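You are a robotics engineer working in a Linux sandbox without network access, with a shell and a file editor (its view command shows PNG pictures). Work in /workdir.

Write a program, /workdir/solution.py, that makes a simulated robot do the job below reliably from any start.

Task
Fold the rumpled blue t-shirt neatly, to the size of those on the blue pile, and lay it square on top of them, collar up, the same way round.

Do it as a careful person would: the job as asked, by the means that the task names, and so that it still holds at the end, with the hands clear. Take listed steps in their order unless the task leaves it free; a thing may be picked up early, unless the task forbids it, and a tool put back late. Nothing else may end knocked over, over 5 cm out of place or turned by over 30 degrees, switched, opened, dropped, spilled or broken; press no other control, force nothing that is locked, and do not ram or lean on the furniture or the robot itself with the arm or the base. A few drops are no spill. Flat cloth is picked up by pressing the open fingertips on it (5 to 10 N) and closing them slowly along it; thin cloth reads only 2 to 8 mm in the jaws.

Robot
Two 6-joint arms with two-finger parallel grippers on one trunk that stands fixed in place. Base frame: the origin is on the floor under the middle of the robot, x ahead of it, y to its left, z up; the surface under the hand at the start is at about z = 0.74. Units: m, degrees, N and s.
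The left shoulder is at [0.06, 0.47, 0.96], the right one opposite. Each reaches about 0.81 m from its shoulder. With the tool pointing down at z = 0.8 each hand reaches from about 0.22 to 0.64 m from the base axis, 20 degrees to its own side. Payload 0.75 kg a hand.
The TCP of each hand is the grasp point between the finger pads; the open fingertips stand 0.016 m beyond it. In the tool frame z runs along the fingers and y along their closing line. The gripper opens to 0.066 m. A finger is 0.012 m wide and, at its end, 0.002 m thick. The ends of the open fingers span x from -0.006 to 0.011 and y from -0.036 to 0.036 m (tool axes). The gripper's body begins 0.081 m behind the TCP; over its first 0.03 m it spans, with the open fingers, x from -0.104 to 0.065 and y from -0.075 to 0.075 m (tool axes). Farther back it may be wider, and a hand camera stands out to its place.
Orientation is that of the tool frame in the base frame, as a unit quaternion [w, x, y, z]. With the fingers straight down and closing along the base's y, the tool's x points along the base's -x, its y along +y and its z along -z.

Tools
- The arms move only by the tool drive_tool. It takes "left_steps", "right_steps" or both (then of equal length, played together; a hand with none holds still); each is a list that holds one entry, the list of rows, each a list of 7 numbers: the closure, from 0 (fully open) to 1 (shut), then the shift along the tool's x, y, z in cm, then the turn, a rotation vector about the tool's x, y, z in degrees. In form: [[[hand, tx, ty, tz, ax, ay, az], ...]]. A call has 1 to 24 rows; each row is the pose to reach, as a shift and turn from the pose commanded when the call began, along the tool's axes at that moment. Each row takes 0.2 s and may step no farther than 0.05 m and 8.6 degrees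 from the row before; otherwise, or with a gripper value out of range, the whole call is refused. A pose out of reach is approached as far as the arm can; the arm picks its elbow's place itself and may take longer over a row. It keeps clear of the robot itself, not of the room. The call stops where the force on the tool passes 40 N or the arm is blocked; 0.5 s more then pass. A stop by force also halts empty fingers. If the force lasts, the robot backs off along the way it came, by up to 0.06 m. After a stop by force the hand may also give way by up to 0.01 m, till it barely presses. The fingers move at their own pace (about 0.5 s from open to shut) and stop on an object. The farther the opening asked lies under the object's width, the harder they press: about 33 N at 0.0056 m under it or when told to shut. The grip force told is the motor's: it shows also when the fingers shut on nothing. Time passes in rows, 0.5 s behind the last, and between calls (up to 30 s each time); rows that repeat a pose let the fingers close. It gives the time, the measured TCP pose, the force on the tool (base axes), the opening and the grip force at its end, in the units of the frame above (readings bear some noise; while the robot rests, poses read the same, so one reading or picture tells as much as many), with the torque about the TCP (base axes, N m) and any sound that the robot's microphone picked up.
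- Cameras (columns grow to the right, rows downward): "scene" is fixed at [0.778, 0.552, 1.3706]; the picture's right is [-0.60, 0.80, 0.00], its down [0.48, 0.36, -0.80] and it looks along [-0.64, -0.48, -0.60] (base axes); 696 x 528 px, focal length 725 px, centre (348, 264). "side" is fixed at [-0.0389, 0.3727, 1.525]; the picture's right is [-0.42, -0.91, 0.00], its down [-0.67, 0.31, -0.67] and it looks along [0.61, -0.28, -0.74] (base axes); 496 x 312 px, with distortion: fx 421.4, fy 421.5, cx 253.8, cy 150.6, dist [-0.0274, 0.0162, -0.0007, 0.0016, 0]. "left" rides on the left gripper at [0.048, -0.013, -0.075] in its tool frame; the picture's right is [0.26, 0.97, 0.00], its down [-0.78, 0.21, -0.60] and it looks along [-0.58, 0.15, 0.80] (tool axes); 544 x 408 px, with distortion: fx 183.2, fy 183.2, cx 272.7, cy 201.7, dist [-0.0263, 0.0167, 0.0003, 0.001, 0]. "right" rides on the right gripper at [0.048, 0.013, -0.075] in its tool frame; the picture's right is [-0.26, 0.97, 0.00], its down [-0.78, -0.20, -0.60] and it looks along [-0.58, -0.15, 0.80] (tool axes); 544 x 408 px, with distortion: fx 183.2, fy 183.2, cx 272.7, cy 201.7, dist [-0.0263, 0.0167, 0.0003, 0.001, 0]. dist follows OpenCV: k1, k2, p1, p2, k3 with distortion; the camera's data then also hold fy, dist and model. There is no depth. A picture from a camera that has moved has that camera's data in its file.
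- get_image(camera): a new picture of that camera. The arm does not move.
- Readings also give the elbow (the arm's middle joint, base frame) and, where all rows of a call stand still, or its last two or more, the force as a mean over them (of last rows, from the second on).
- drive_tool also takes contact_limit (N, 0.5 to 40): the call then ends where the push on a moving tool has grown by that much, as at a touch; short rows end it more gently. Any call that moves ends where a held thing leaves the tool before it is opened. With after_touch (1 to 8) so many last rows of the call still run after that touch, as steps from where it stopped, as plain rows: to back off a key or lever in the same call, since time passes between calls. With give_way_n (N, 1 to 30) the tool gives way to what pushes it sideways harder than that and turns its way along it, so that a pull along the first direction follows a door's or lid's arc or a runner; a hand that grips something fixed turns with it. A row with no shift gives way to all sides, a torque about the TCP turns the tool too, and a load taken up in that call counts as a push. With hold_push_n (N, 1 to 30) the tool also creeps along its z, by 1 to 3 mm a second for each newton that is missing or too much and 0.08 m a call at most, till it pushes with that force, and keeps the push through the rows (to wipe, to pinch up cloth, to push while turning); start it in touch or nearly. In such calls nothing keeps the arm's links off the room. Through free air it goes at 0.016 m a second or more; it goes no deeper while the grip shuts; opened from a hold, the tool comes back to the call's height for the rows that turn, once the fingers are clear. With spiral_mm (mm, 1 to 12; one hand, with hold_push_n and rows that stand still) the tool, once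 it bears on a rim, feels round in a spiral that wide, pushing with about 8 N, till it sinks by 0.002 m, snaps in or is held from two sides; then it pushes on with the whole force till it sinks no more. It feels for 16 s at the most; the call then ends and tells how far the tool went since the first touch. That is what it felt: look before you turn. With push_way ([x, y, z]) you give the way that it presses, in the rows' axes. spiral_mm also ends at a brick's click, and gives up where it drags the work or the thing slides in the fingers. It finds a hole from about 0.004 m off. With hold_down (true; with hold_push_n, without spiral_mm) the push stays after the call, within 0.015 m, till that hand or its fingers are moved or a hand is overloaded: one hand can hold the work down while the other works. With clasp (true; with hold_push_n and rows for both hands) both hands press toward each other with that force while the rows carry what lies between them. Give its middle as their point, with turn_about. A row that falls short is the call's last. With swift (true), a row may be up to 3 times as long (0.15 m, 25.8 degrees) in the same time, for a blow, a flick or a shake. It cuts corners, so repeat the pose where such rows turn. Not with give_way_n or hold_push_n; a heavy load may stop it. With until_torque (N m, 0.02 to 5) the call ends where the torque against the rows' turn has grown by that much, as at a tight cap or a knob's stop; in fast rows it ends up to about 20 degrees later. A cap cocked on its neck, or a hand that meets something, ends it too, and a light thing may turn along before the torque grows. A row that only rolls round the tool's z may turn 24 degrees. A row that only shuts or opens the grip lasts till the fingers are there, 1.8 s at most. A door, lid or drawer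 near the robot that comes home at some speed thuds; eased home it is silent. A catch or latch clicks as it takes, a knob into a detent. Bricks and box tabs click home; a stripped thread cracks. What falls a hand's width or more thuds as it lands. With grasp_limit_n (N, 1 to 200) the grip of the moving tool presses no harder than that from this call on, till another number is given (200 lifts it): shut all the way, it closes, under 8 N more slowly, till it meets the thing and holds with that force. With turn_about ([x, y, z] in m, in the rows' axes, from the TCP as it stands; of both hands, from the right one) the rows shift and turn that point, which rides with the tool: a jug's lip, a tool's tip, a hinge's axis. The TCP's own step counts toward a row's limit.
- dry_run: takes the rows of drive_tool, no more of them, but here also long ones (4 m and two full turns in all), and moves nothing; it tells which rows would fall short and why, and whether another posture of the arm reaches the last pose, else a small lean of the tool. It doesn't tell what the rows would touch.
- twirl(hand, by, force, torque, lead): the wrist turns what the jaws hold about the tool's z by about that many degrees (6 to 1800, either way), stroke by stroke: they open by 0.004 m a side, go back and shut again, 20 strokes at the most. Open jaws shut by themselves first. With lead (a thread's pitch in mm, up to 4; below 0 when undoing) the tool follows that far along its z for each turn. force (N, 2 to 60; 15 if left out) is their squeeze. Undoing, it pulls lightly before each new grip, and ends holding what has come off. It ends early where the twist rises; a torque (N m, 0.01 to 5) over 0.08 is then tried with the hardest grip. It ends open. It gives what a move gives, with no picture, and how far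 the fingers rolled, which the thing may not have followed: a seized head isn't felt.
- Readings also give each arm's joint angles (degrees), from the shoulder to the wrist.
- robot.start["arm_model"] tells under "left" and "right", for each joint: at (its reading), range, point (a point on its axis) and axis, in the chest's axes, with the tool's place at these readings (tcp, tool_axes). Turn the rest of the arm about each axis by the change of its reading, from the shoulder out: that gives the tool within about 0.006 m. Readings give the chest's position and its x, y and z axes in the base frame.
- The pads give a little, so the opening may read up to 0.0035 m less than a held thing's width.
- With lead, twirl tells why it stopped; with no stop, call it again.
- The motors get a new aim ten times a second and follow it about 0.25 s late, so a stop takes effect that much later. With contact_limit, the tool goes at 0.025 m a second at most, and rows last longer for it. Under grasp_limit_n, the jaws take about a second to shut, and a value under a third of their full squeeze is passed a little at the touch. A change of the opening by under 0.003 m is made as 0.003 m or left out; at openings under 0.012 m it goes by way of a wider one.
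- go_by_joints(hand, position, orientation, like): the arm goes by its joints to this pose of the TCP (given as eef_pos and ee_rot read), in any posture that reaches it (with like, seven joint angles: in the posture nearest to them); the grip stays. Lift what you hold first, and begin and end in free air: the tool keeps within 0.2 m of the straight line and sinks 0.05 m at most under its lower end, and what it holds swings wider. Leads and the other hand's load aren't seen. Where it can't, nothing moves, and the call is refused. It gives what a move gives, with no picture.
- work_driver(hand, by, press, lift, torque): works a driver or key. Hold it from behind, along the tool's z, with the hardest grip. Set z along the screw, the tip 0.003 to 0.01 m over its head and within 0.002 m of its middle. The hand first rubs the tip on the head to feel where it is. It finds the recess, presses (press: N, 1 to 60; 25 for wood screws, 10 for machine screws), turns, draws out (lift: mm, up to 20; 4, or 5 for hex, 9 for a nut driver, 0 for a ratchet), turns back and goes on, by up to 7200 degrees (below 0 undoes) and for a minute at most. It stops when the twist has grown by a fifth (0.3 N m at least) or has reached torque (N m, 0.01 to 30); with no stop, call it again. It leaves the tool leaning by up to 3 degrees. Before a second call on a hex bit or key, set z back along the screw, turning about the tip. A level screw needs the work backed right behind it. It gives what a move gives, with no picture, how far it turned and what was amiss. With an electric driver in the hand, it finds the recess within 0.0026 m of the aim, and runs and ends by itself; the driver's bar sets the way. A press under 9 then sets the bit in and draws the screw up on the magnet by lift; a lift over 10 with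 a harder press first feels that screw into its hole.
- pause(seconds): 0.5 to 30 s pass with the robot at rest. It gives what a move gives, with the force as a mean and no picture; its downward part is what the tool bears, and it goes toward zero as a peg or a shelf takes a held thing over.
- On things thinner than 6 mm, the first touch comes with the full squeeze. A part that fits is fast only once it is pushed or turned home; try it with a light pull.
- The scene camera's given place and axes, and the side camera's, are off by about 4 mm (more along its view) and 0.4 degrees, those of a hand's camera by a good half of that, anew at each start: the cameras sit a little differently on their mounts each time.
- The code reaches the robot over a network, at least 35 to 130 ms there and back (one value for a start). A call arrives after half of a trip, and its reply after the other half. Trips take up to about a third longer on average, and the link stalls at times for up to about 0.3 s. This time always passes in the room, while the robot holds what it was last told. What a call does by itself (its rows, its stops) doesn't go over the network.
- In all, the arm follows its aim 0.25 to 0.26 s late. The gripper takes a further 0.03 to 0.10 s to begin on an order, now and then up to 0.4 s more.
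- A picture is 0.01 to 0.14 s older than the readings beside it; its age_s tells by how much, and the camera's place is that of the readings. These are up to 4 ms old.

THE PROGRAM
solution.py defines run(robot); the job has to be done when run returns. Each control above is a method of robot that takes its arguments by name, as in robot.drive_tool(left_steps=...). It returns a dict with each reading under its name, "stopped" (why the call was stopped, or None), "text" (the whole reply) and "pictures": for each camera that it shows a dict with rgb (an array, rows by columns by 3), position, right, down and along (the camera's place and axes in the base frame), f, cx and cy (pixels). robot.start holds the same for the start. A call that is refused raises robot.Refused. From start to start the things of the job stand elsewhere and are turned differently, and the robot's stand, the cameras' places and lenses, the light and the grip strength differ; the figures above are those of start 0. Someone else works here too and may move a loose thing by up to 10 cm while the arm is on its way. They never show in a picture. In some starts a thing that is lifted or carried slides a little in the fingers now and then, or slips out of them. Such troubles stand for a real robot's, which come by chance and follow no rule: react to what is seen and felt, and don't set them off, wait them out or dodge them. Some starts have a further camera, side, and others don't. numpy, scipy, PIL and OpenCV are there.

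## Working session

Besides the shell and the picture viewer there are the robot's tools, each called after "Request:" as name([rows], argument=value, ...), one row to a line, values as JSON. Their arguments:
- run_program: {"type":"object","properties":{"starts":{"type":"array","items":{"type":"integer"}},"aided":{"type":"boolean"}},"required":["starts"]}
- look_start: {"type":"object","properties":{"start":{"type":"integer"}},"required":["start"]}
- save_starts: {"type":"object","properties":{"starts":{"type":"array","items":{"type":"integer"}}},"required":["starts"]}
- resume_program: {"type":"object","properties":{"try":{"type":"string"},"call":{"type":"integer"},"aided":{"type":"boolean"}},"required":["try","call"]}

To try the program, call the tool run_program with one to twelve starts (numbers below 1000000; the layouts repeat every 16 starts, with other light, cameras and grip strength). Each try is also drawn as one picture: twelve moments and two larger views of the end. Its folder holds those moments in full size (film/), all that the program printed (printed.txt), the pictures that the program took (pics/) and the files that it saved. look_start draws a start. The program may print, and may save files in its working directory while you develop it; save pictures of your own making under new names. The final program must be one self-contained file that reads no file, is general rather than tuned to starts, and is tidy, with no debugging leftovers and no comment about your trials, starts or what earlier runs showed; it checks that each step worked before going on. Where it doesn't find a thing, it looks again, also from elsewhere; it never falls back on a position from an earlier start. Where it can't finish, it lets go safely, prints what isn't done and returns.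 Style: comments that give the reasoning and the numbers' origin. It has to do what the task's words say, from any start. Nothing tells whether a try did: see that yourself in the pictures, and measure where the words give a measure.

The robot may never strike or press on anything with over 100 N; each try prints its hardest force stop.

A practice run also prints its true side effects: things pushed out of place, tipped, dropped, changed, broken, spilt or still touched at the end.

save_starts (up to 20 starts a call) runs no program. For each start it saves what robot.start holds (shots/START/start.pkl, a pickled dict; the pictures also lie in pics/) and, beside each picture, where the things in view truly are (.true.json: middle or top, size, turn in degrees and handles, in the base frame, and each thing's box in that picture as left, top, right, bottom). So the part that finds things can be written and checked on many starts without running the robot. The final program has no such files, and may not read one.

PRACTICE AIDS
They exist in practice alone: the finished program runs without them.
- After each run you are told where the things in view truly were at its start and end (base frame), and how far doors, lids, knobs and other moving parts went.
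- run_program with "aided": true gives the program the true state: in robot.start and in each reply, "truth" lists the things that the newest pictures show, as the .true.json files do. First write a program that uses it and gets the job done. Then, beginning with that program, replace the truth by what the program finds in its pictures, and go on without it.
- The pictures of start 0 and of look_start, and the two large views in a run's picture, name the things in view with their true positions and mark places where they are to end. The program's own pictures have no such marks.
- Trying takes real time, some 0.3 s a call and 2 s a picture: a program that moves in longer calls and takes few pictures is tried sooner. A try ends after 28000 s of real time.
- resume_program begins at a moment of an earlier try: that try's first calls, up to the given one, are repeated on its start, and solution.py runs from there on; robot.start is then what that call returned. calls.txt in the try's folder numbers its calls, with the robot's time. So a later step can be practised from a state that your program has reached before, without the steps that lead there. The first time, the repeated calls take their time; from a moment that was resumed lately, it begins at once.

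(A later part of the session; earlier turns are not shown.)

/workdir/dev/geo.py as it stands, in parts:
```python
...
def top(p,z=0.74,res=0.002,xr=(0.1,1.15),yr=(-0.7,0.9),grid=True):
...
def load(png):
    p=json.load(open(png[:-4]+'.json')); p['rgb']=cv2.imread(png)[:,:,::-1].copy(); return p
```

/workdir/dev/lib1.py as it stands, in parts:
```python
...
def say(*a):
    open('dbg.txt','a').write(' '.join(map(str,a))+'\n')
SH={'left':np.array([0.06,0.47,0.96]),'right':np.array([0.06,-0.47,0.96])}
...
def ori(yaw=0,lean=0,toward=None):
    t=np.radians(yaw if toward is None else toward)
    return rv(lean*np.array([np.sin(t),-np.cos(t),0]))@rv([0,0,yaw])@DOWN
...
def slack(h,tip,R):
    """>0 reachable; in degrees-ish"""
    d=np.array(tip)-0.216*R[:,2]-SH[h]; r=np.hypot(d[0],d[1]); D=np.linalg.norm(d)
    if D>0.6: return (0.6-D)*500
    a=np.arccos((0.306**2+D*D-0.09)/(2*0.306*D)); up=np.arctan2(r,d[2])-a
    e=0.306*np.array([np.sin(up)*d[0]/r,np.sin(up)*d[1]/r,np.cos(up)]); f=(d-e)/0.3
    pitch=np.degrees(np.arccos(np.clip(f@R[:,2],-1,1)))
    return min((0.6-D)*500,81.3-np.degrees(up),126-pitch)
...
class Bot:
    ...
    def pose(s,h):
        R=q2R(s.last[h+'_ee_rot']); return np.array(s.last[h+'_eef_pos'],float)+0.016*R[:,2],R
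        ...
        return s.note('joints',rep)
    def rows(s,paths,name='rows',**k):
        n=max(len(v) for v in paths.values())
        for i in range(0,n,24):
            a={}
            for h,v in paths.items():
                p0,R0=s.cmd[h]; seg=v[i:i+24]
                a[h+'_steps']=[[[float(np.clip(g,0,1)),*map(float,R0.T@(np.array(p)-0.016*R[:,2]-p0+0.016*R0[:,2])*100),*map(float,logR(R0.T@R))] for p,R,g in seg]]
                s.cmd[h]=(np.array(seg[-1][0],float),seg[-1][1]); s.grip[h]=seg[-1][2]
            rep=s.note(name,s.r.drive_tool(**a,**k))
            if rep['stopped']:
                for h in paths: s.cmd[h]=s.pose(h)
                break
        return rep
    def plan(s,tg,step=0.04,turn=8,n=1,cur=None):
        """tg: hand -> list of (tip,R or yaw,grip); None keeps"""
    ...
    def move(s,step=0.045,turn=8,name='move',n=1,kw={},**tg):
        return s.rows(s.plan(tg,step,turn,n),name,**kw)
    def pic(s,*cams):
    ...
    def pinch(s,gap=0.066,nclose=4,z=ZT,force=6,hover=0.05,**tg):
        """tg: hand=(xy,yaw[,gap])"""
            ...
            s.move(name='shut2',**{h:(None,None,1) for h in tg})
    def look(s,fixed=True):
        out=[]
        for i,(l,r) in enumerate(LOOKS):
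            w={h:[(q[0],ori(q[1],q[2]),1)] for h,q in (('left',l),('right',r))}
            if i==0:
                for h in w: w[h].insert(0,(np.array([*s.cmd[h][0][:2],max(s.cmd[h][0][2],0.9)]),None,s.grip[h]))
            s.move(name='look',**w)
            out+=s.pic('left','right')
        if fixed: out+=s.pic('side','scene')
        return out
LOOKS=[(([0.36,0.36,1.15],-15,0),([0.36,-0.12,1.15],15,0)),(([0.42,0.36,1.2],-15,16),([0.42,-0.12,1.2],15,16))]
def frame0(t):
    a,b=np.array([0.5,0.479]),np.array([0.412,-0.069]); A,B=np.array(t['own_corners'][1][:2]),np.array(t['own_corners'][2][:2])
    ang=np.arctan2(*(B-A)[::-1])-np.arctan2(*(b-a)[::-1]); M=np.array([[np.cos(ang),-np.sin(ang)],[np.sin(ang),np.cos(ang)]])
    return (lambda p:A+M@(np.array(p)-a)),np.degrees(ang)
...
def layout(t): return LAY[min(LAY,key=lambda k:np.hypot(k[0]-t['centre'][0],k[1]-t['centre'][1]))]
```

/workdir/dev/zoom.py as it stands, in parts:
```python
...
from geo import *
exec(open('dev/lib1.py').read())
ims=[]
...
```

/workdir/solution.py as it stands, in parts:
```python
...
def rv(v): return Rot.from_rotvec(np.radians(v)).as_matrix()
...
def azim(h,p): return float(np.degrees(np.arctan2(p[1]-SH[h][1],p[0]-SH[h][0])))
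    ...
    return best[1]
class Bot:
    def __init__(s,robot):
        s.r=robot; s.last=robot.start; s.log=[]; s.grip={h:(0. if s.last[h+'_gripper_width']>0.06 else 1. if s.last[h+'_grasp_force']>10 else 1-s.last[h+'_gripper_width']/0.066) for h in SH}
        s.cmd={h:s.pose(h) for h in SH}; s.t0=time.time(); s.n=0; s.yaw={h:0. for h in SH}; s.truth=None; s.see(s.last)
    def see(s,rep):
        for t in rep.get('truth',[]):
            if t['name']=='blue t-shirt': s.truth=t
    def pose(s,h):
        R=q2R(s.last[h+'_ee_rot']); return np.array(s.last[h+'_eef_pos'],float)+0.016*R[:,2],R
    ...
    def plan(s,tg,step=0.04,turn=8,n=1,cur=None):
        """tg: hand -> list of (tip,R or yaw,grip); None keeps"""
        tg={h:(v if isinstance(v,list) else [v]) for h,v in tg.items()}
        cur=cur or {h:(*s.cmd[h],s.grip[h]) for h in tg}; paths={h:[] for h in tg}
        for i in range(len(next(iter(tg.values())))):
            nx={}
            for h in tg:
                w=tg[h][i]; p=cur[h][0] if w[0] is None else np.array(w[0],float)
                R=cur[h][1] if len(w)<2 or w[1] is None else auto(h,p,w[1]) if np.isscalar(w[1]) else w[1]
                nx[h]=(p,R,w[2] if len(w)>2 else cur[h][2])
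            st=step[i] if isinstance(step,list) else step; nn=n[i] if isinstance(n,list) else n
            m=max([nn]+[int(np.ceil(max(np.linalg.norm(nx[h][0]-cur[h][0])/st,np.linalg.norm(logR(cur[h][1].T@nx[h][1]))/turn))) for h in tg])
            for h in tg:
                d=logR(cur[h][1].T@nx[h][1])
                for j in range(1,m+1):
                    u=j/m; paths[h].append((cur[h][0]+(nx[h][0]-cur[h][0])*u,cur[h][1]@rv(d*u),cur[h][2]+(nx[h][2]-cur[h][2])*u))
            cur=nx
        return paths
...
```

View /workdir/dev/v.png

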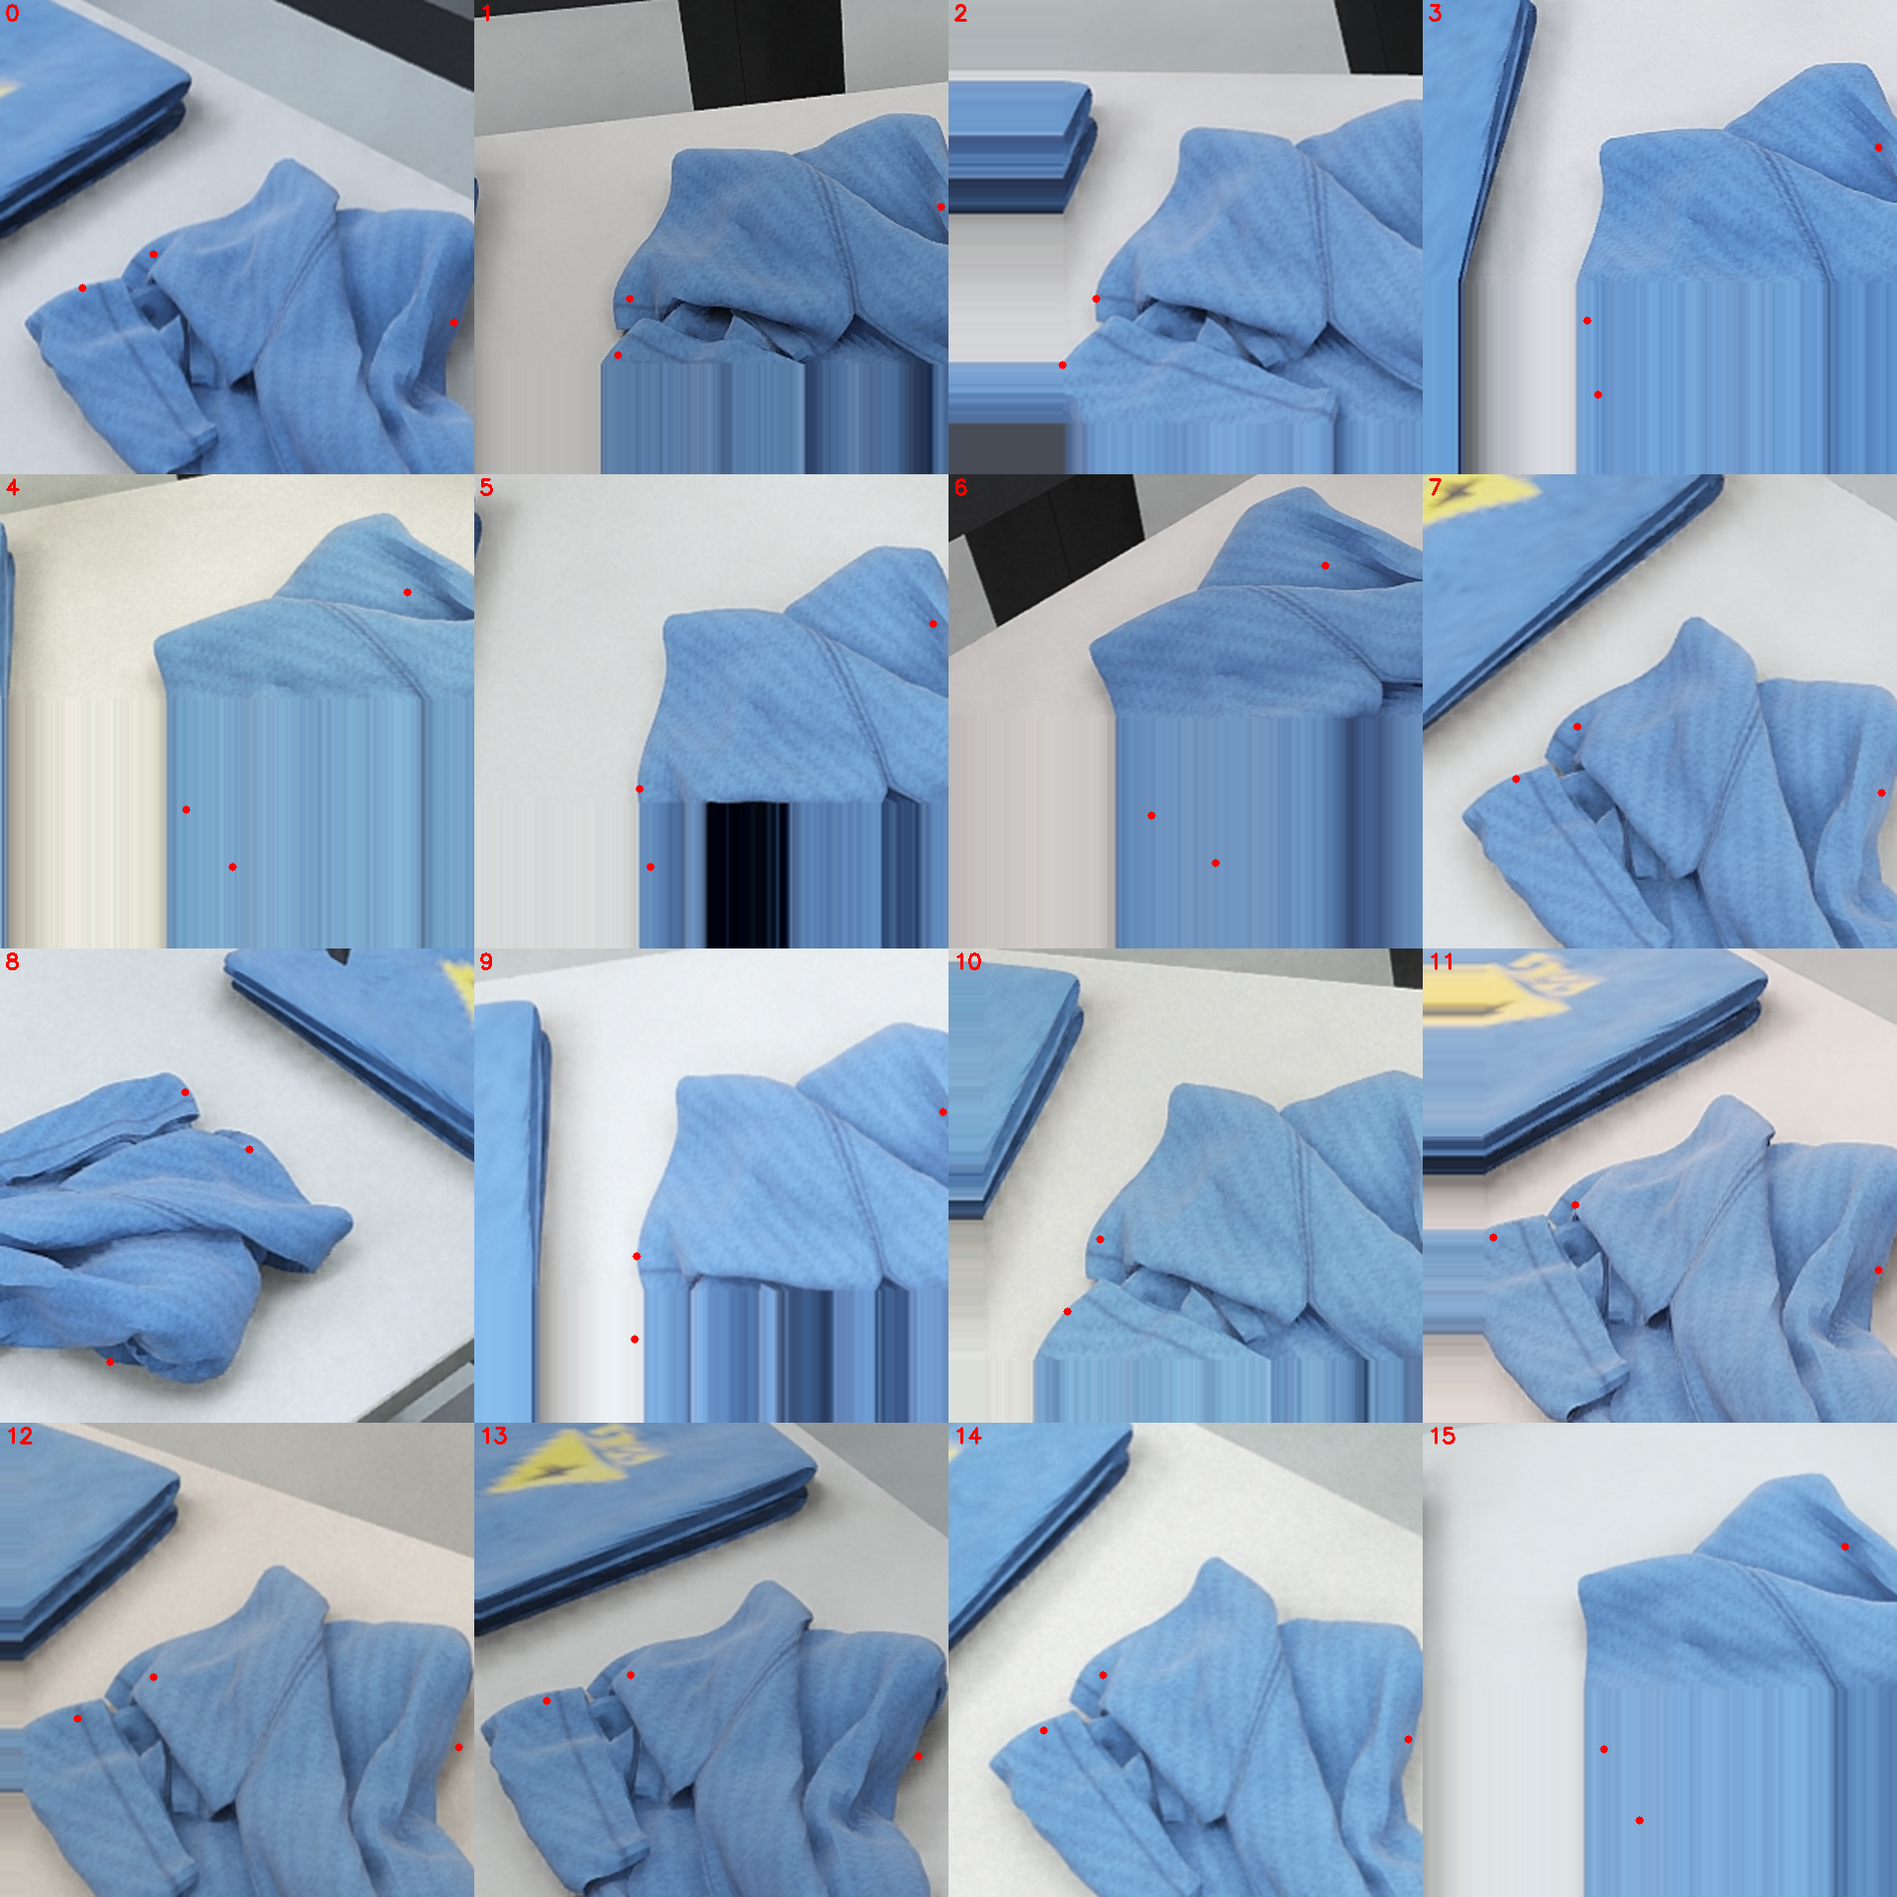

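```bash
cd /workdir; python - <<'E'
import pickle,json
s=pickle.load(open('shots/0/start.pkl','rb'))
print(json.dumps(s['arm_model'],default=str)[:2500])
print([k for k in s])
E
cat runs/004_start0/dbg.txt | cut -c1-200 | head -60
```

```text
{"left": {"at": [12.12, -4.8, 0.0, 89.41, 0.02, 95.94, 12.01], "range": [[-175.0, 175.0], [-104.0, 70.0], [0.0, 0.0], [2.0, 178.0], [-175.0, 175.0], [-105.0, 126.0], [-175.0, 175.0]], "point": [[0.06, 0.47, -0.048], [0.06, 0.47, 0.0], [0.06, 0.47, 0.0], [0.0935, 0.4628, 0.3039], [0.2882, 0.421, 0.3227], [0.3855, 0.4001, 0.3321], [0.3845, 0.4003, 0.2274]], "axis": [[0.0, 0.0, -1.0], [0.2099, 0.9777, 0.0], [0.0, 0.0, 0.0], [0.2099, 0.9777, 0.0], [-0.9734, 0.209, -0.0939], [0.2099, 0.9777, -0.0003], [0.0094, -0.0017, 1.0]], "slides": [false, false, false, false, false, false, false], "tcp": [0.3837, 0.4005, 0.1324], "tool_axes": [[-1.0, 0.0011, 0.0086], [0.0012, 1.0, 0.0017], [-0.0086, 0.0017, -1.0]]}, "right": {"at": [62.38, 29.62, 0.0, 49.74, 0.1, 101.41, 62.22], "range": [[-175.0, 175.0], [-104.0, 70.0], [0.0, 0.0], [2.0, 178.0], [-175.0, 175.0], [-105.0, 126.0], [-175.0, 175.0]], "point": [[0.06, -0.47, -0.0481], [0.06, -0.47, 0.0], [0.06, -0.47, 0.0], [0.1527, -0.2928, 0.2314], [0.2439, -0.1186, 0.2683], [0.2894, -0.0315, 0.2867], [0.2886, -0.0327, 0.182]], "axis": [[0.0, 0.0, 1.0], [-0.886, 0.4636, 0.0], [0.0, 0.0, 0.0], [-0.886, 0.4636, 0.0], [0.4557, 0.8708, 0.1846], [-0.8862, 0.4634, 0.0016], [-0.0078, -0.0113, -0.9999]], "slides": [false, false, false, false, false, false, false], "tcp": [0.288, -0.0338, 0.087], "tool_axes": [[-1.0, -0.0023, 0.007], [-0.0024, 0.9999, -0.0113], [-0.007, -0.0113, -0.9999]]}}
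['stopped', 'text', 't', 'left_eef_pos', 'left_ee_rot', 'left_contact_force', 'left_torque', 'left_gripper_width', 'left_grasp_force', 'left_joint angles', 'left_elbow', 'right_eef_pos', 'right_ee_rot', 'right_contact_force', 'right_torque', 'right_gripper_width', 'right_grasp_force', 'right_joint angles', 'right_elbow', 'chest position', 'chest axes', 'pictures', 'arm_model']
layout 0 0.0
[1 look t=1.6 real=2] 
    l [0.358 0.361 1.151] off [-2.  1.  1.] F[-7.  3. -8.] w0.0 
    r [ 0.35  -0.108  1.136] off [-10.  12. -14.] F[ -9. -10. -12.] w0.0 row 5 (row 5: joint 5 at its end (1 is at the shoulder); short by 0.021 m and 2.
   pic 3 ('left', 'right') [[0.475, 0.498, 0.742], [0.5, 0.479, 0.742], [0.412, -0.069, 0.741], [0.47, -0.061, 0.761]] [0.34, 0.13, 0.741] 0.31 0.802 {}
[4 look t=2.6 real=7] 
    l [0.385 0.359 1.177] off [-35.  -1. -23.] F[-8.  3. -7.] w0.0 
    r [ 0.363 -0.104  1.146] off [-57.  16. -54.] F[ -5.  -5. -10.] w0.0 row 1 (row 1: joint 5 at its end (1 is at the shoulder); short by 0.027 m and 5.
   pic 6 ('left', 'right') [[0.475, 0.498, 0.742], [0.5, 0.479, 0.742], [0.412, -0.069, 0.741], [0.47, -0.061, 0.761]] [0.34, 0.13, 0.741] 0.31 0.802 {}
   pic 8 ('side', 'scene') [[0.475, 0.498, 0.742], [0.5, 0.479, 0.742], [0.412, -0.069, 0.741], [0.47, -0.061, 0.761]] [0.34, 0.13, 0.741] 0.31 0.802 {}
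[9 over t=5.5 real=18] 
    l [0.411 0.478 0.809] off [-79.  10.  29.] F[1. 0. 3.] w0.0501 
    r [ 0.192 -0.046  0.829] off [-123.   -6.   49.] F[2. 2. 4.] w0.0452 row 9 (row 9: the arm would meet the robot's body; short by 0.026 m and 1.0 degr
[10 down t=6.9 real=28] 
    l [0.43  0.473 0.744] off [-90.  15.  27.] F[-12.   1.  15.] w0.0499 
    r [ 0.204 -0.046  0.758] off [-141.  -13.   42.] F[-4. -9.  2.] w0.0452 
   pic 12 ('left', 'right') [[0.477, 0.497, 0.742], [0.502, 0.479, 0.742], [0.412, -0.069, 0.741], [0.47, -0.061, 0.761]] [0.34, 0.13, 0.741] 0.31 0.802 {}
[13 shut t=14.8 real=274] 
    l [0.433 0.471 0.744] off [-87.  13.  27.] F[-7. -1. 11.] w0.0032 
    r [ 0.204 -0.041  0.734] off [-141.   -7.   18.] F[ 1. -3. 10.] w0.0 
[14 move t=15.6 real=297] stopped in row 1 (right hand): the arm was blocked (hand on the robot'
    l [0.433 0.47  0.744] off [ 103.  -32. -616.] F[-1. -0.  5.] w0.0031 
    r [ 0.204 -0.041  0.734] off [-126.   17. -626.] F[-1. -5.  5.] w0.0 
[15 move t=19.3 real=434] 
    l [0.202 0.582 1.359] off [-8.  0. -1.] F[ -2.  -3. -15.] w0.0026 
    r [ 0.208 -0.066  1.361] off [-2. -8.  1.] F[ -2.  -8. -15.] w0.0 
span 0.5117445119382849 0.6482239714961169
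   pic 19 ('side', 'scene', 'left', 'right') [[0.15, 0.53, 0.96], [0.211, 0.599, 1.352], [0.311, 0.615, 0.804], [0.377, 0.538, 0.759]] [0.189, 0.408, 0.716] 0.16 1.381 {}
[20 move t=25.1 real=567] 
    l [0.722 0.589 0.793] off [-1.  1.  3.] F[-21.  -3.   1.] w0.0026 
    r [ 0.687 -0.054  0.788] off [-6.  4. -2.] F[-12. -10.   6.] w0.0 
   pic 22 ('side', 'scene') [[0.333, 0.558, 0.774], [0.731, 0.618, 0.772], [0.285, 0.609, 0.749], [0.372, 0.522, 0.744]] [0.15, 0.501, 0.597] 0.27 0.809 {}
[23 move t=27.9 real=605] 
    l [0.55  0.584 0.759] off [ -3.  -5. -13.] F[14.  2. -4.] w0.0026 
    r [ 0.471 -0.056  0.771] off [-1.  2. -6.] F[ 9.  9. -1.] w0.0 
[24 move t=29.3 real=618] 
    l [0.547 0.586 0.842] off [ -6.  -3. -19.] F[ 1. -1. -6.] w0.0326 
    r [ 0.468 -0.061  0.845] off [ -5.  -3. -23.] F[-0. -2. -5.] w0.033 
[25 look t=31.9 real=629] 
    l [0.363 0.362 1.141] off [ 3.  2. -9.] F[ 2. -0. -5.] w0.0 
    r [ 0.379 -0.11   1.128] off [ 19.  10. -22.] F[ -6.  -8. -13.] w0.0 row 10 (row 10: joint 5 at its end (1 is at the shoulder); short by 0.027 m and 
   pic 27 ('left', 'right') [[0.327, 0.56, 0.775], [0.585, 0.595, 0.803], [0.283, 0.61, 0.75], [0.371, 0.522, 0.745]] [0.163, 0.502, 0.588] 0.24 0.806 {}
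[28 look t=32.8 real=632] 
    l [0.384 0.363 1.175] off [-36.   3. -25.] F[-8.  2. -7.] w0.0 
    r [ 0.382 -0.11   1.132] off [-38.  10. -68.] F[-4. -4. -8.] w0.0 row 1 (row 1: joint 5 at its end (1 is at the shoulder); short by 0.03 m and 6.0
   pic 30 ('left', 'right') [[0.327, 0.56, 0.775], [0.585, 0.595, 0.803], [0.283, 0.61, 0.75], [0.371, 0.522, 0.745]] [0.163, 0.502, 0.588] 0.24 0.806 {}
   pic 32 ('side', 'scene') [[0.327, 0.56, 0.775], [0.585, 0.595, 0.803], [0.283, 0.61, 0.75], [0.371, 0.522, 0.745]] [0.163, 0.502, 0.588] 0.24 0.806 {}
```

```bash
cd /workdir; for s in 3 4 7; do grep -h "pic" runs/003_start$s/printed.txt | tail -1; done; cat > dev/tv.py <<'E'
import sys,glob,cv2,numpy as np,os
sys.path.insert(0,'/workdir/dev')
from geo import *
# tv.py cols res z globs : top-down views
cols=int(sys.argv[1]); res=float(sys.argv[2]); z=float(sys.argv[3]); ims=[]
xr=tuple(map(float,os.environ.get('XR','0.15,0.9').split(','))); yr=tuple(map(float,os.environ.get('YR','-0.3,0.7').split(',')))
for g in sys.argv[4:]:
  for f in sorted(glob.glob(g)):
    im=top(load(f),z,res,xr,yr)[:,:,::-1].copy(); cv2.putText(im,f.split('/')[1][4:]+' '+os.path.basename(f)[:-4],(3,30),0,0.5,(0,255,255),1); ims.append(im)
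while len(ims)%cols: ims.append(np.zeros_like(ims[0]))
cv2.imwrite('/workdir/dev/v.png',np.vstack([np.hstack(ims[i:i+cols]) for i in range(0,len(ims),cols)]))
E
python dev/tv.py 3 0.0016 0.745 'runs/003_start[347]/pics/02[1]_side.png' 'runs/003_start[347]/pics/019_left.png'
```

```text
   pic 19 ('left', 'right', 'side', 'scene') [[0.538, 0.522, 0.742], [0.286, 0.591, 0.742], [0.279, 0.043, 0.755], [0.583, 0.045, 0.741]] [0.339, -0.003, 0.742] 0.57 0.798 {}
   pic 19 ('left', 'right', 'side', 'scene') [[0.228, 0.548, 0.658], [0.622, 0.582, 0.744], [0.61, 0.055, 0.742], [0.228, 0.054, 0.544]] [0.394, -0.06, 0.742] 0.73 0.773 {}
   pic 19 ('left', 'right', 'side', 'scene') [[0.23, 0.548, 0.747], [0.651, 0.553, 0.742], [0.626, 0.013, 0.741], [0.24, 0.078, 0.606]] [0.441, -0.045, 0.742] 0.72 0.793 {}
```

View /workdir/dev/v.png

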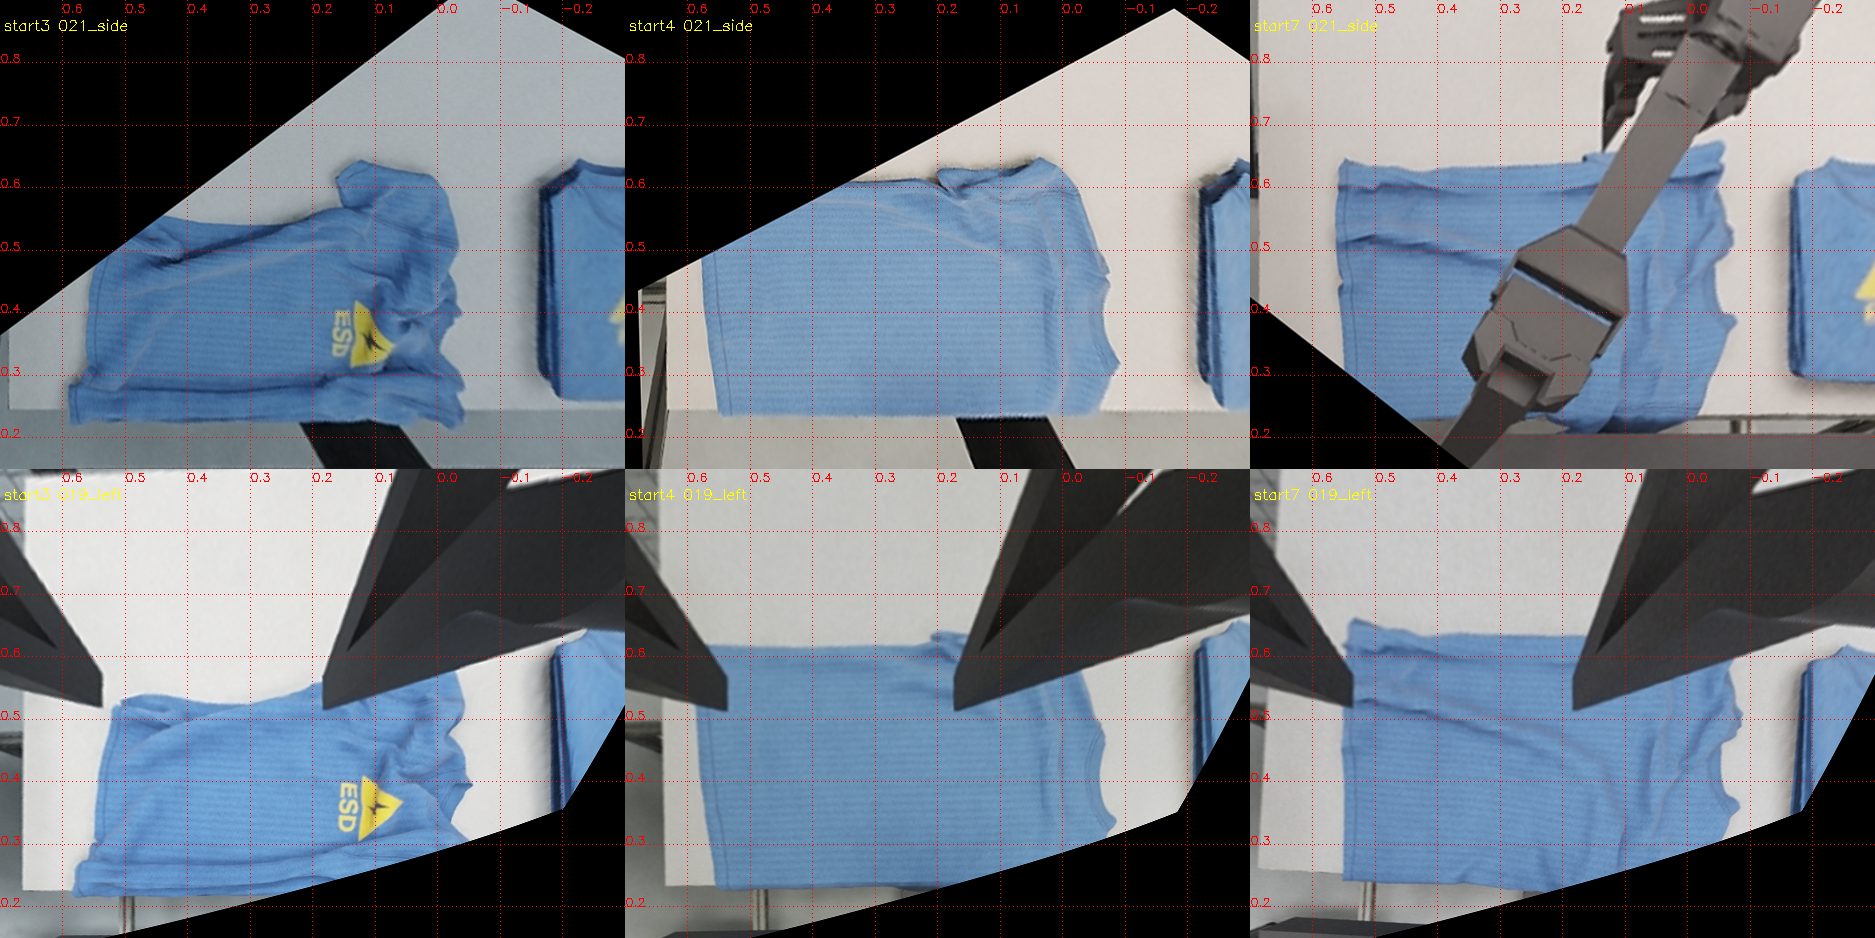

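```bash
cd /workdir; python - <<'E'
s=open('dev/lib1.py').read()
s=s.replace("""            if rep['stopped']:
                for h in paths: s.cmd[h]=s.pose(h)
                break""","""            if rep['stopped'] or any(k.startswith(h+' hand') for k in rep for h in SH):
                for h in paths: s.cmd[h]=s.pose(h)
                if rep['stopped']: break
                if again and 'hold_push_n' not in k:
                    say('   again'); last={h:v[min(i+23,len(v)-1)] for h,v in paths.items()}
                    s.rows(s.plan(last),name+'*',again=False)""").replace("def rows(s,paths,name='rows',**k):","def rows(s,paths,name='rows',again=True,**k):")
s=s.replace("""                p0,R0=s.cmd[h]; seg=v[i:i+24]
""","""                p0,R0=s.cmd[h]; seg=v[i:i+24]
                w=min(seg,key=lambda r:slack(h,r[0],r[1]))
                if slack(h,w[0],w[1])<1.5: say('   !! slack',name,h,np.round(w[0],3),round(slack(h,w[0],w[1]),1))
""")
i=s.index('    def look(s'); j=s.index('def frame0')
s=s[:i]+'''    def look(s,fixed=True,k=(0,1)):
        out=[]
        for n,i in enumerate(k):
            w={h:[(q[0],ori(q[1],q[2],q[3]),1)] for h,q in zip(('left','right'),LOOKS[i])}
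            if n==0:
                for h in w:
                    p=np.array([*s.cmd[h][0][:2],max(s.cmd[h][0][2],0.88)])
                    w[h].insert(0,(p,None,s.grip[h]))
            s.move(name='look',**w)
            if n==0:
                for h in SH: s.cmd[h]=(s.pose(h)[0]+[0,0,0.008],s.cmd[h][1])
            out+=s.pic('left','right')
        if fixed: out+=s.pic('side','scene')
        return out
LOOKS=[(([0.36,0.33,1.13],-15,0,0),([0.36,-0.14,1.10],15,5,50)),(([0.45,0.30,1.20],-15,20,0),([0.45,-0.14,1.18],15,24,25))]
'''+s[j:]
open('dev/lib2.py','w').write(s)
E
cat > dev/mock.py <<'E'
import sys,pickle,json,os,numpy as np
from scipy.spatial.transform import Rotation as Rot
class Refused(Exception): pass
class M:
    Refused=Refused
    def __init__(s,n):
        s.start=pickle.load(open(f'/workdir/shots/{n}/start.pkl','rb')); s.st={k:v for k,v in s.start.items() if k!='pictures'}
        s.truth=[x for c in ('left','right','scene') for x in json.load(open(f'/workdir/shots/{n}/pics/000_{c}.true.json'))['things']]
        s.start['truth']=s.truth; s.t=0
    def rep(s): return dict(s.st,t=round(s.t,1),stopped=None,text='',truth=s.truth)
    def drive_tool(s,**k):
        for h in('left','right'):
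            if h+'_steps' not in k: continue
            rows=np.array(k[h+'_steps'][0]); assert len(rows)<=24
            q=s.st[h+'_ee_rot']; R=Rot.from_quat([*q[1:],q[0]]); f=3 if k.get('swift') else 1
            d=np.diff(np.vstack([np.zeros(3),rows[:,1:4]]),axis=0); assert np.linalg.norm(d,axis=1).max()<=5*f,('step',h,np.linalg.norm(d,axis=1).max())
            rs=Rot.from_rotvec(np.radians(np.vstack([np.zeros(3),rows[:,4:]]))); assert np.degrees((rs[:-1].inv()*rs[1:]).magnitude()).max()<=8.6*f,('turn',h)
            s.st[h+'_eef_pos']=list(np.array(s.st[h+'_eef_pos'])+R.apply(rows[-1,1:4]/100)); q=(R*rs[-1]).as_quat(); s.st[h+'_ee_rot']=[q[3],*q[:3]]
            s.st[h+'_gripper_width']=max(0.003,0.066*(1-rows[-1,0])); n=len(rows)
        s.t+=0.2*n+0.6; return s.rep()
    def go_by_joints(s,hand,position,orientation,**k):
        s.st[hand+'_eef_pos']=position; s.st[hand+'_ee_rot']=orientation; s.t+=2; return s.rep()
    def pause(s,seconds): s.t+=seconds; return s.rep()
    def get_image(s,camera):
        if camera not in s.start['pictures']: raise Refused()
        return dict(s.rep(),pictures={camera:s.start['pictures'][camera]})
os.makedirs('/tmp/mock',exist_ok=True); os.chdir('/tmp/mock')
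for n in sys.argv[1:] or [0]:
    if os.path.exists('dbg.txt'): os.remove('dbg.txt')
    g={'MOCK':True}; exec(compile(open('/workdir/solution.py').read(),'solution.py','exec'),g); m=M(n); g['run'](m)
    print(n,'t',round(m.t,1)); print(''.join(l for l in open('dbg.txt') if '!!' in l),end='')
E
cat > dev/e4.py <<'E'
def shirt_frame(t):
    """origin hem middle; u toward side A (far), v toward the collar"""
    B=np.array(t['own_corners'][0][:2]); N=np.array(t['neck'][:2]); d=N-B
    a=np.arctan2(d[1],d[0])-np.arctan2(0.235,0.625); v=np.array([np.cos(a),np.sin(a)]); u=np.array([-v[1],v[0]])
    return N-0.625*v,u,v
def run(robot):
    b=Bot(robot); T,ang=frame0(b.truth); L=layout(b.truth); say('layout',L,ang)
    b.look(False)
    x0=0.29 if L in(13,14) else 0.24; yp=-0.148 if L in (0,2,3,7,15) else -0.198
    V={0:((0.312,-0.04),-45,0.05),2:((0.308,-0.022),90,0.05),3:((0.315,-0.036),-45,0.066),4:((0.335,-0.045),0,0.05),5:((0.385,-0.058),-15,0.05),6:((0.308,0.0),90,0.05),7:((0.315,-0.036),45,0.05),8:((0.312,-0.04),-45,0.05),
       9:((0.308,-0.022),90,0.05),11:((0.335,-0.045),0,0.05),14:((0.36,-0.05),-10,0.05),15:((0.318,-0.04),0,0.04)}[L]
    yr0=ang+V[1]
    b.pinch(left=(T([0.49,0.468]),ang,0.05),right=(T(V[0]),yr0,V[2]))
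    pl,pr=b.pose('left')[0],b.pose('right')[0]
    span=0.53; yr=yp+0.11; yl=yr+span; Y=45 if V[1]>45 else 0
    b.move(left=[(pl+[0,0,0.1],ang),([0.38,yl,1.05],0),([0.33,yl,1.34],0)],right=[(pr+[0,0,0.1],yr0),([0.38,yr,1.07],Y),([0.33,yr,1.37],Y)])
    yl=yr+0.625
    b.move(left=([x0-0.03,yl,1.34],0),right=([x0-0.03,yr,1.37],Y))
    sp=b.pose('left')[0][1]-b.pose('right')[0][1]; say('span',sp)
    yl=yr+sp-0.012
    b.pic('side','scene')
    xm=0.06+np.sqrt(0.785**2-(yr+0.47)**2); say('xm',xm)
    W=[(x0-0.03,1.12),(x0+0.2,0.93),(xm,0.92)]
    b.move(left=[([x-d,yl,z-0.03],0) for d,(x,z) in zip((0,0.02,0.02),W)],right=[([x,yr,z],Y) for x,z in W])
    b.pic('side','scene')
    xf=xm-0.035
    b.move(step=0.03,left=[([xf+0.0,yl,0.83],0),([xf-0.045,yl,0.795],0),([xf-0.085,yl,0.765],0)],right=[([xf,yr,0.87],Y),([xf-0.07,yr,0.82],Y),([xf-0.13,yr,0.77],Y)])
    b.move(n=1,**{h:[(None,None,0.6),(b.cmd[h][0]+[-0.02,0,0.09],None,0.6)] for h in SH})
    b.look()
    O,u,v=shirt_frame(b.truth) if 'MOCK' not in globals() else (np.array([0.52,0.52]),np.array([1.,0]),np.array([0,-1.]))
    say('frame',O,u,v); yaw=np.degrees(np.arctan2(u[1],u[0]))
    if abs(yaw)>20 or b.truth['own_corners'][0][2]<0.73: return
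    P=lambda a,c:O+a*u+c*v
    ur=min(0.27,(O[0]+0.58*v[0]-x0-0.018)/u[0]); vr=0.60-(ur-0.22)*0.6-0.008; ul=0.222
    say('ur',ur)
    b.pinch(left=(P(-ul,0.01),yaw,0.05),right=(P(-ur,vr),yaw,0.05))
    def arc(ug,vg):
        r=ug-0.143
        return [([*P(-0.143-r*np.cos(t)*(1 if t<1.6 else 1-0.018/r),vg),0.765+0.85*r*np.sin(t)],yaw) for t in np.radians([40,75,110,145,180])]
    b.move(step=0.03,left=arc(ul,0.01),right=arc(ur,vr))
    b.move(n=1,**{h:[(None,None,0.6),(b.cmd[h][0]+[0.02,0,0.09],None,0.6)] for h in SH})
    b.look()
E
cat dev/lib2.py dev/e4.py > solution.py; python dev/mock.py 0 2 3 4 5 6 7 8 9 11 14 15
```

```text
0 t 42.8
   !! slack move right [ 0.498 -0.047  0.855] -5.8
   !! slack look right [ 0.498 -0.047  0.88 ] -8.3
2 t 43.0
   !! slack move right [ 0.498 -0.047  0.855] -5.8
   !! slack look right [ 0.498 -0.047  0.88 ] -8.3
3 t 42.8
   !! slack move right [ 0.498 -0.047  0.855] -5.8
   !! slack look right [ 0.498 -0.047  0.88 ] -8.3
4 t 42.6
   !! slack move right [ 0.498 -0.047  0.855] -5.8
   !! slack look right [ 0.498 -0.047  0.88 ] -8.3
5 t 42.8
   !! slack move right [ 0.498 -0.047  0.855] -5.8
   !! slack look right [ 0.498 -0.047  0.88 ] -8.3
6 t 42.6
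   !! slack move right [ 0.498 -0.047  0.855] -5.8
   !! slack look right [ 0.498 -0.047  0.88 ] -8.3
7 t 43.0
   !! slack move right [ 0.498 -0.047  0.855] -5.8
   !! slack look right [ 0.498 -0.047  0.88 ] -8.3
8 t 42.4
   !! slack move right [ 0.498 -0.047  0.855] -5.8
   !! slack look right [ 0.498 -0.047  0.88 ] -8.3
9 t 43.0
   !! slack move right [ 0.498 -0.047  0.855] -5.8
   !! slack look right [ 0.498 -0.047  0.88 ] -8.3
11 t 42.8
   !! slack move right [ 0.498 -0.047  0.855] -5.8
   !! slack look right [ 0.498 -0.047  0.88 ] -8.3
14 t 41.6
15 t 42.8
   !! slack move right [ 0.498 -0.047  0.855] -5.8
   !! slack look right [ 0.498 -0.047  0.88 ] -8.3
```

```bash
cd /workdir; python - <<'E'
s=open('dev/lib2.py').read()
s=s.replace("class Bot:","""def fit(h,tip,R,need=5):
    t=np.radians(azim(h,tip)); ax=np.array([np.sin(t),-np.cos(t),0])
    c=[rv(l*ax)@R for l in range(0,60)]; sl=[min(need,slack(h,tip,x)) for x in c]
    return c[int(np.argmax(sl))]
class Bot:""")
s=s.replace("R=cur[h][1] if len(w)<2 or w[1] is None else","R=(cur[h][1] if w[0] is None else fit(h,p,cur[h][1])) if len(w)<2 or w[1] is None else")
open('dev/lib2.py','w').write(s)
E
cat dev/lib2.py dev/e4.py > solution.py; python dev/mock.py 0 2 3 4 5 6 7 8 9 11 14 15; cat /tmp/mock/dbg.txt | cut -c1-100 | grep -v pic | head -80
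```

```text
0 t 42.8
2 t 43.0
3 t 42.8
4 t 42.6
5 t 42.8
6 t 42.6
7 t 43.0
8 t 42.4
9 t 43.0
11 t 42.8
14 t 41.6
15 t 42.8
layout 15 11.809896207502529
[1 look t=1.6 real=0] 
    l [0.36 0.33 1.13] off [0. 0. 0.] F[-1.  0. -0.] w0.003 
    r [ 0.36 -0.14  1.1 ] off [ 0. -0.  0.] F[-0.  0.  0.] w0.003 
[4 look t=2.8 real=0] 
    l [0.45  0.3   1.192] off [ 0.  0. -8.] F[-1.  0. -0.] w0.003 
    r [ 0.45  -0.14   1.172] off [ 0.  0. -8.] F[-0.  0.  0.] w0.003 
[7 over t=5.8 real=0] 
    l [0.497 0.492 0.772] off [ 0.  0. -8.] F[-1.  0. -0.] w0.05 
    r [ 0.433 -0.04   0.772] off [ 0.  0. -8.] F[-0.  0.  0.] w0.04 
[8 down t=6.8 real=0] 
    l [0.497 0.492 0.746] off [ 0.  0. -8.] F[-1.  0. -0.] w0.05 
    r [ 0.433 -0.04   0.746] off [ 0.  0. -8.] F[-0.  0.  0.] w0.04 
[11 shut t=9.2 real=0] 
    l [0.497 0.492 0.746] off [ 0.  0. -8.] F[-1.  0. -0.] w0.003 
    r [ 0.433 -0.04   0.746] off [ 0.  0. -8.] F[-0.  0.  0.] w0.003 
[12 move t=13.0 real=0] 
    l [0.33  0.492 1.354] off [ 0. -0. 14.] F[-1.  0. -0.] w0.003 
    r [ 0.33  -0.038  1.384] off [ 0.  0. 14.] F[-0.  0.  0.] w0.003 
[13 move t=14.4 real=0] 
    l [0.21  0.587 1.354] off [-0. -0. 14.] F[-1.  0. -0.] w0.003 
    r [ 0.21  -0.038  1.384] off [-0.  0. 14.] F[-0.  0.  0.] w0.003 
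span 0.6249999999999998
xm 0.7154395471742607
[16 move t=19.6 real=0] 
    l [0.695 0.575 0.904] off [-0.  0. 14.] F[-1.  0. -0.] w0.003 
    r [ 0.715 -0.038  0.934] off [ 0.  0. 14.] F[-0.  0.  0.] w0.003 
[19 move t=22.0 real=0] 
    l [0.595 0.575 0.779] off [-0. -0. 14.] F[-1.  0. -0.] w0.003 
    r [ 0.55  -0.038  0.784] off [ 0.  0. 14.] F[-0.  0.  0.] w0.003 
[20 move t=23.4 real=0] 
    l [0.575 0.575 0.869] off [-0. -0. 14.] F[-1.  0. -0.] w0.026400000000000003 
    r [ 0.53  -0.038  0.874] off [ 0.  0. 14.] F[-0.  0.  0.] w0.026400000000000003 
[21 look t=26.2 real=0] 
    l [0.36  0.33  1.144] off [ 0. -0. 14.] F[-1.  0. -0.] w0.003 
    r [ 0.36  -0.14   1.114] off [-0.  0. 14.] F[-0.  0.  0.] w0.003 
[24 look t=27.4 real=0] 
    l [0.45  0.3   1.192] off [ 0.  0. -8.] F[-1.  0. -0.] w0.003 
    r [ 0.45  -0.14   1.172] off [ 0.  0. -8.] F[-0.  0.  0.] w0.003 
frame [0.52 0.52] [1. 0.] [ 0. -1.]
ur 0.262
[29 over t=30.6 real=0] 
    l [0.298 0.51  0.772] off [-0. -0. -8.] F[-1.  0. -0.] w0.05 
    r [ 0.258 -0.047  0.772] off [-0. -0. -8.] F[-0.  0.  0.] w0.05 
[30 down t=31.6 real=0] 
    l [0.298 0.51  0.746] off [-0. -0. -8.] F[-1.  0. -0.] w0.05 
    r [ 0.258 -0.047  0.746] off [-0. -0. -8.] F[-0.  0.  0.] w0.05 
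[33 shut t=34.0 real=0] 
    l [0.298 0.51  0.746] off [-0. -0. -8.] F[-1.  0. -0.] w0.003 
    r [ 0.258 -0.047  0.746] off [-0. -0. -8.] F[-0.  0.  0.] w0.003 
[34 move t=37.8 real=0] 
    l [0.438 0.51  0.779] off [-0. -0. 14.] F[-1.  0. -0.] w0.003 
    r [ 0.478 -0.047  0.779] off [-0. -0. 14.] F[-0.  0.  0.] w0.003 
[35 move t=39.2 real=0] 
    l [0.458 0.51  0.869] off [-0. -0. 14.] F[-1.  0. -0.] w0.026400000000000003 
    r [ 0.498 -0.047  0.869] off [ 0. -0. 14.] F[-0.  0.  0.] w0.026400000000000003 
[36 look t=41.6 real=0] 
    l [0.36  0.33  1.144] off [ 0. -0. 14.] F[-1.  0. -0.] w0.003 
    r [ 0.36  -0.14   1.114] off [ 0.  0. 14.] F[-0.  0.  0.] w0.003 
[39 look t=42.8 real=0] 
    l [0.45  0.3   1.192] off [ 0.  0. -8.] F[-1.  0. -0.] w0.003 
    r [ 0.45  -0.14   1.172] off [ 0.  0. -8.] F[-0.  0.  0.] w0.003 
```

```bash
cd /workdir; sed -i 's/    yl=yr+0.625/    yl=yr+(0.615 if L==6 else 0.60 if L in (2,9,7) else 0.585)/' dev/e4.py; cat dev/lib2.py dev/e4.py > solution.py; python dev/mock.py 0 6 14
```

```text
0 t 42.4
6 t 42.6
14 t 41.4
```

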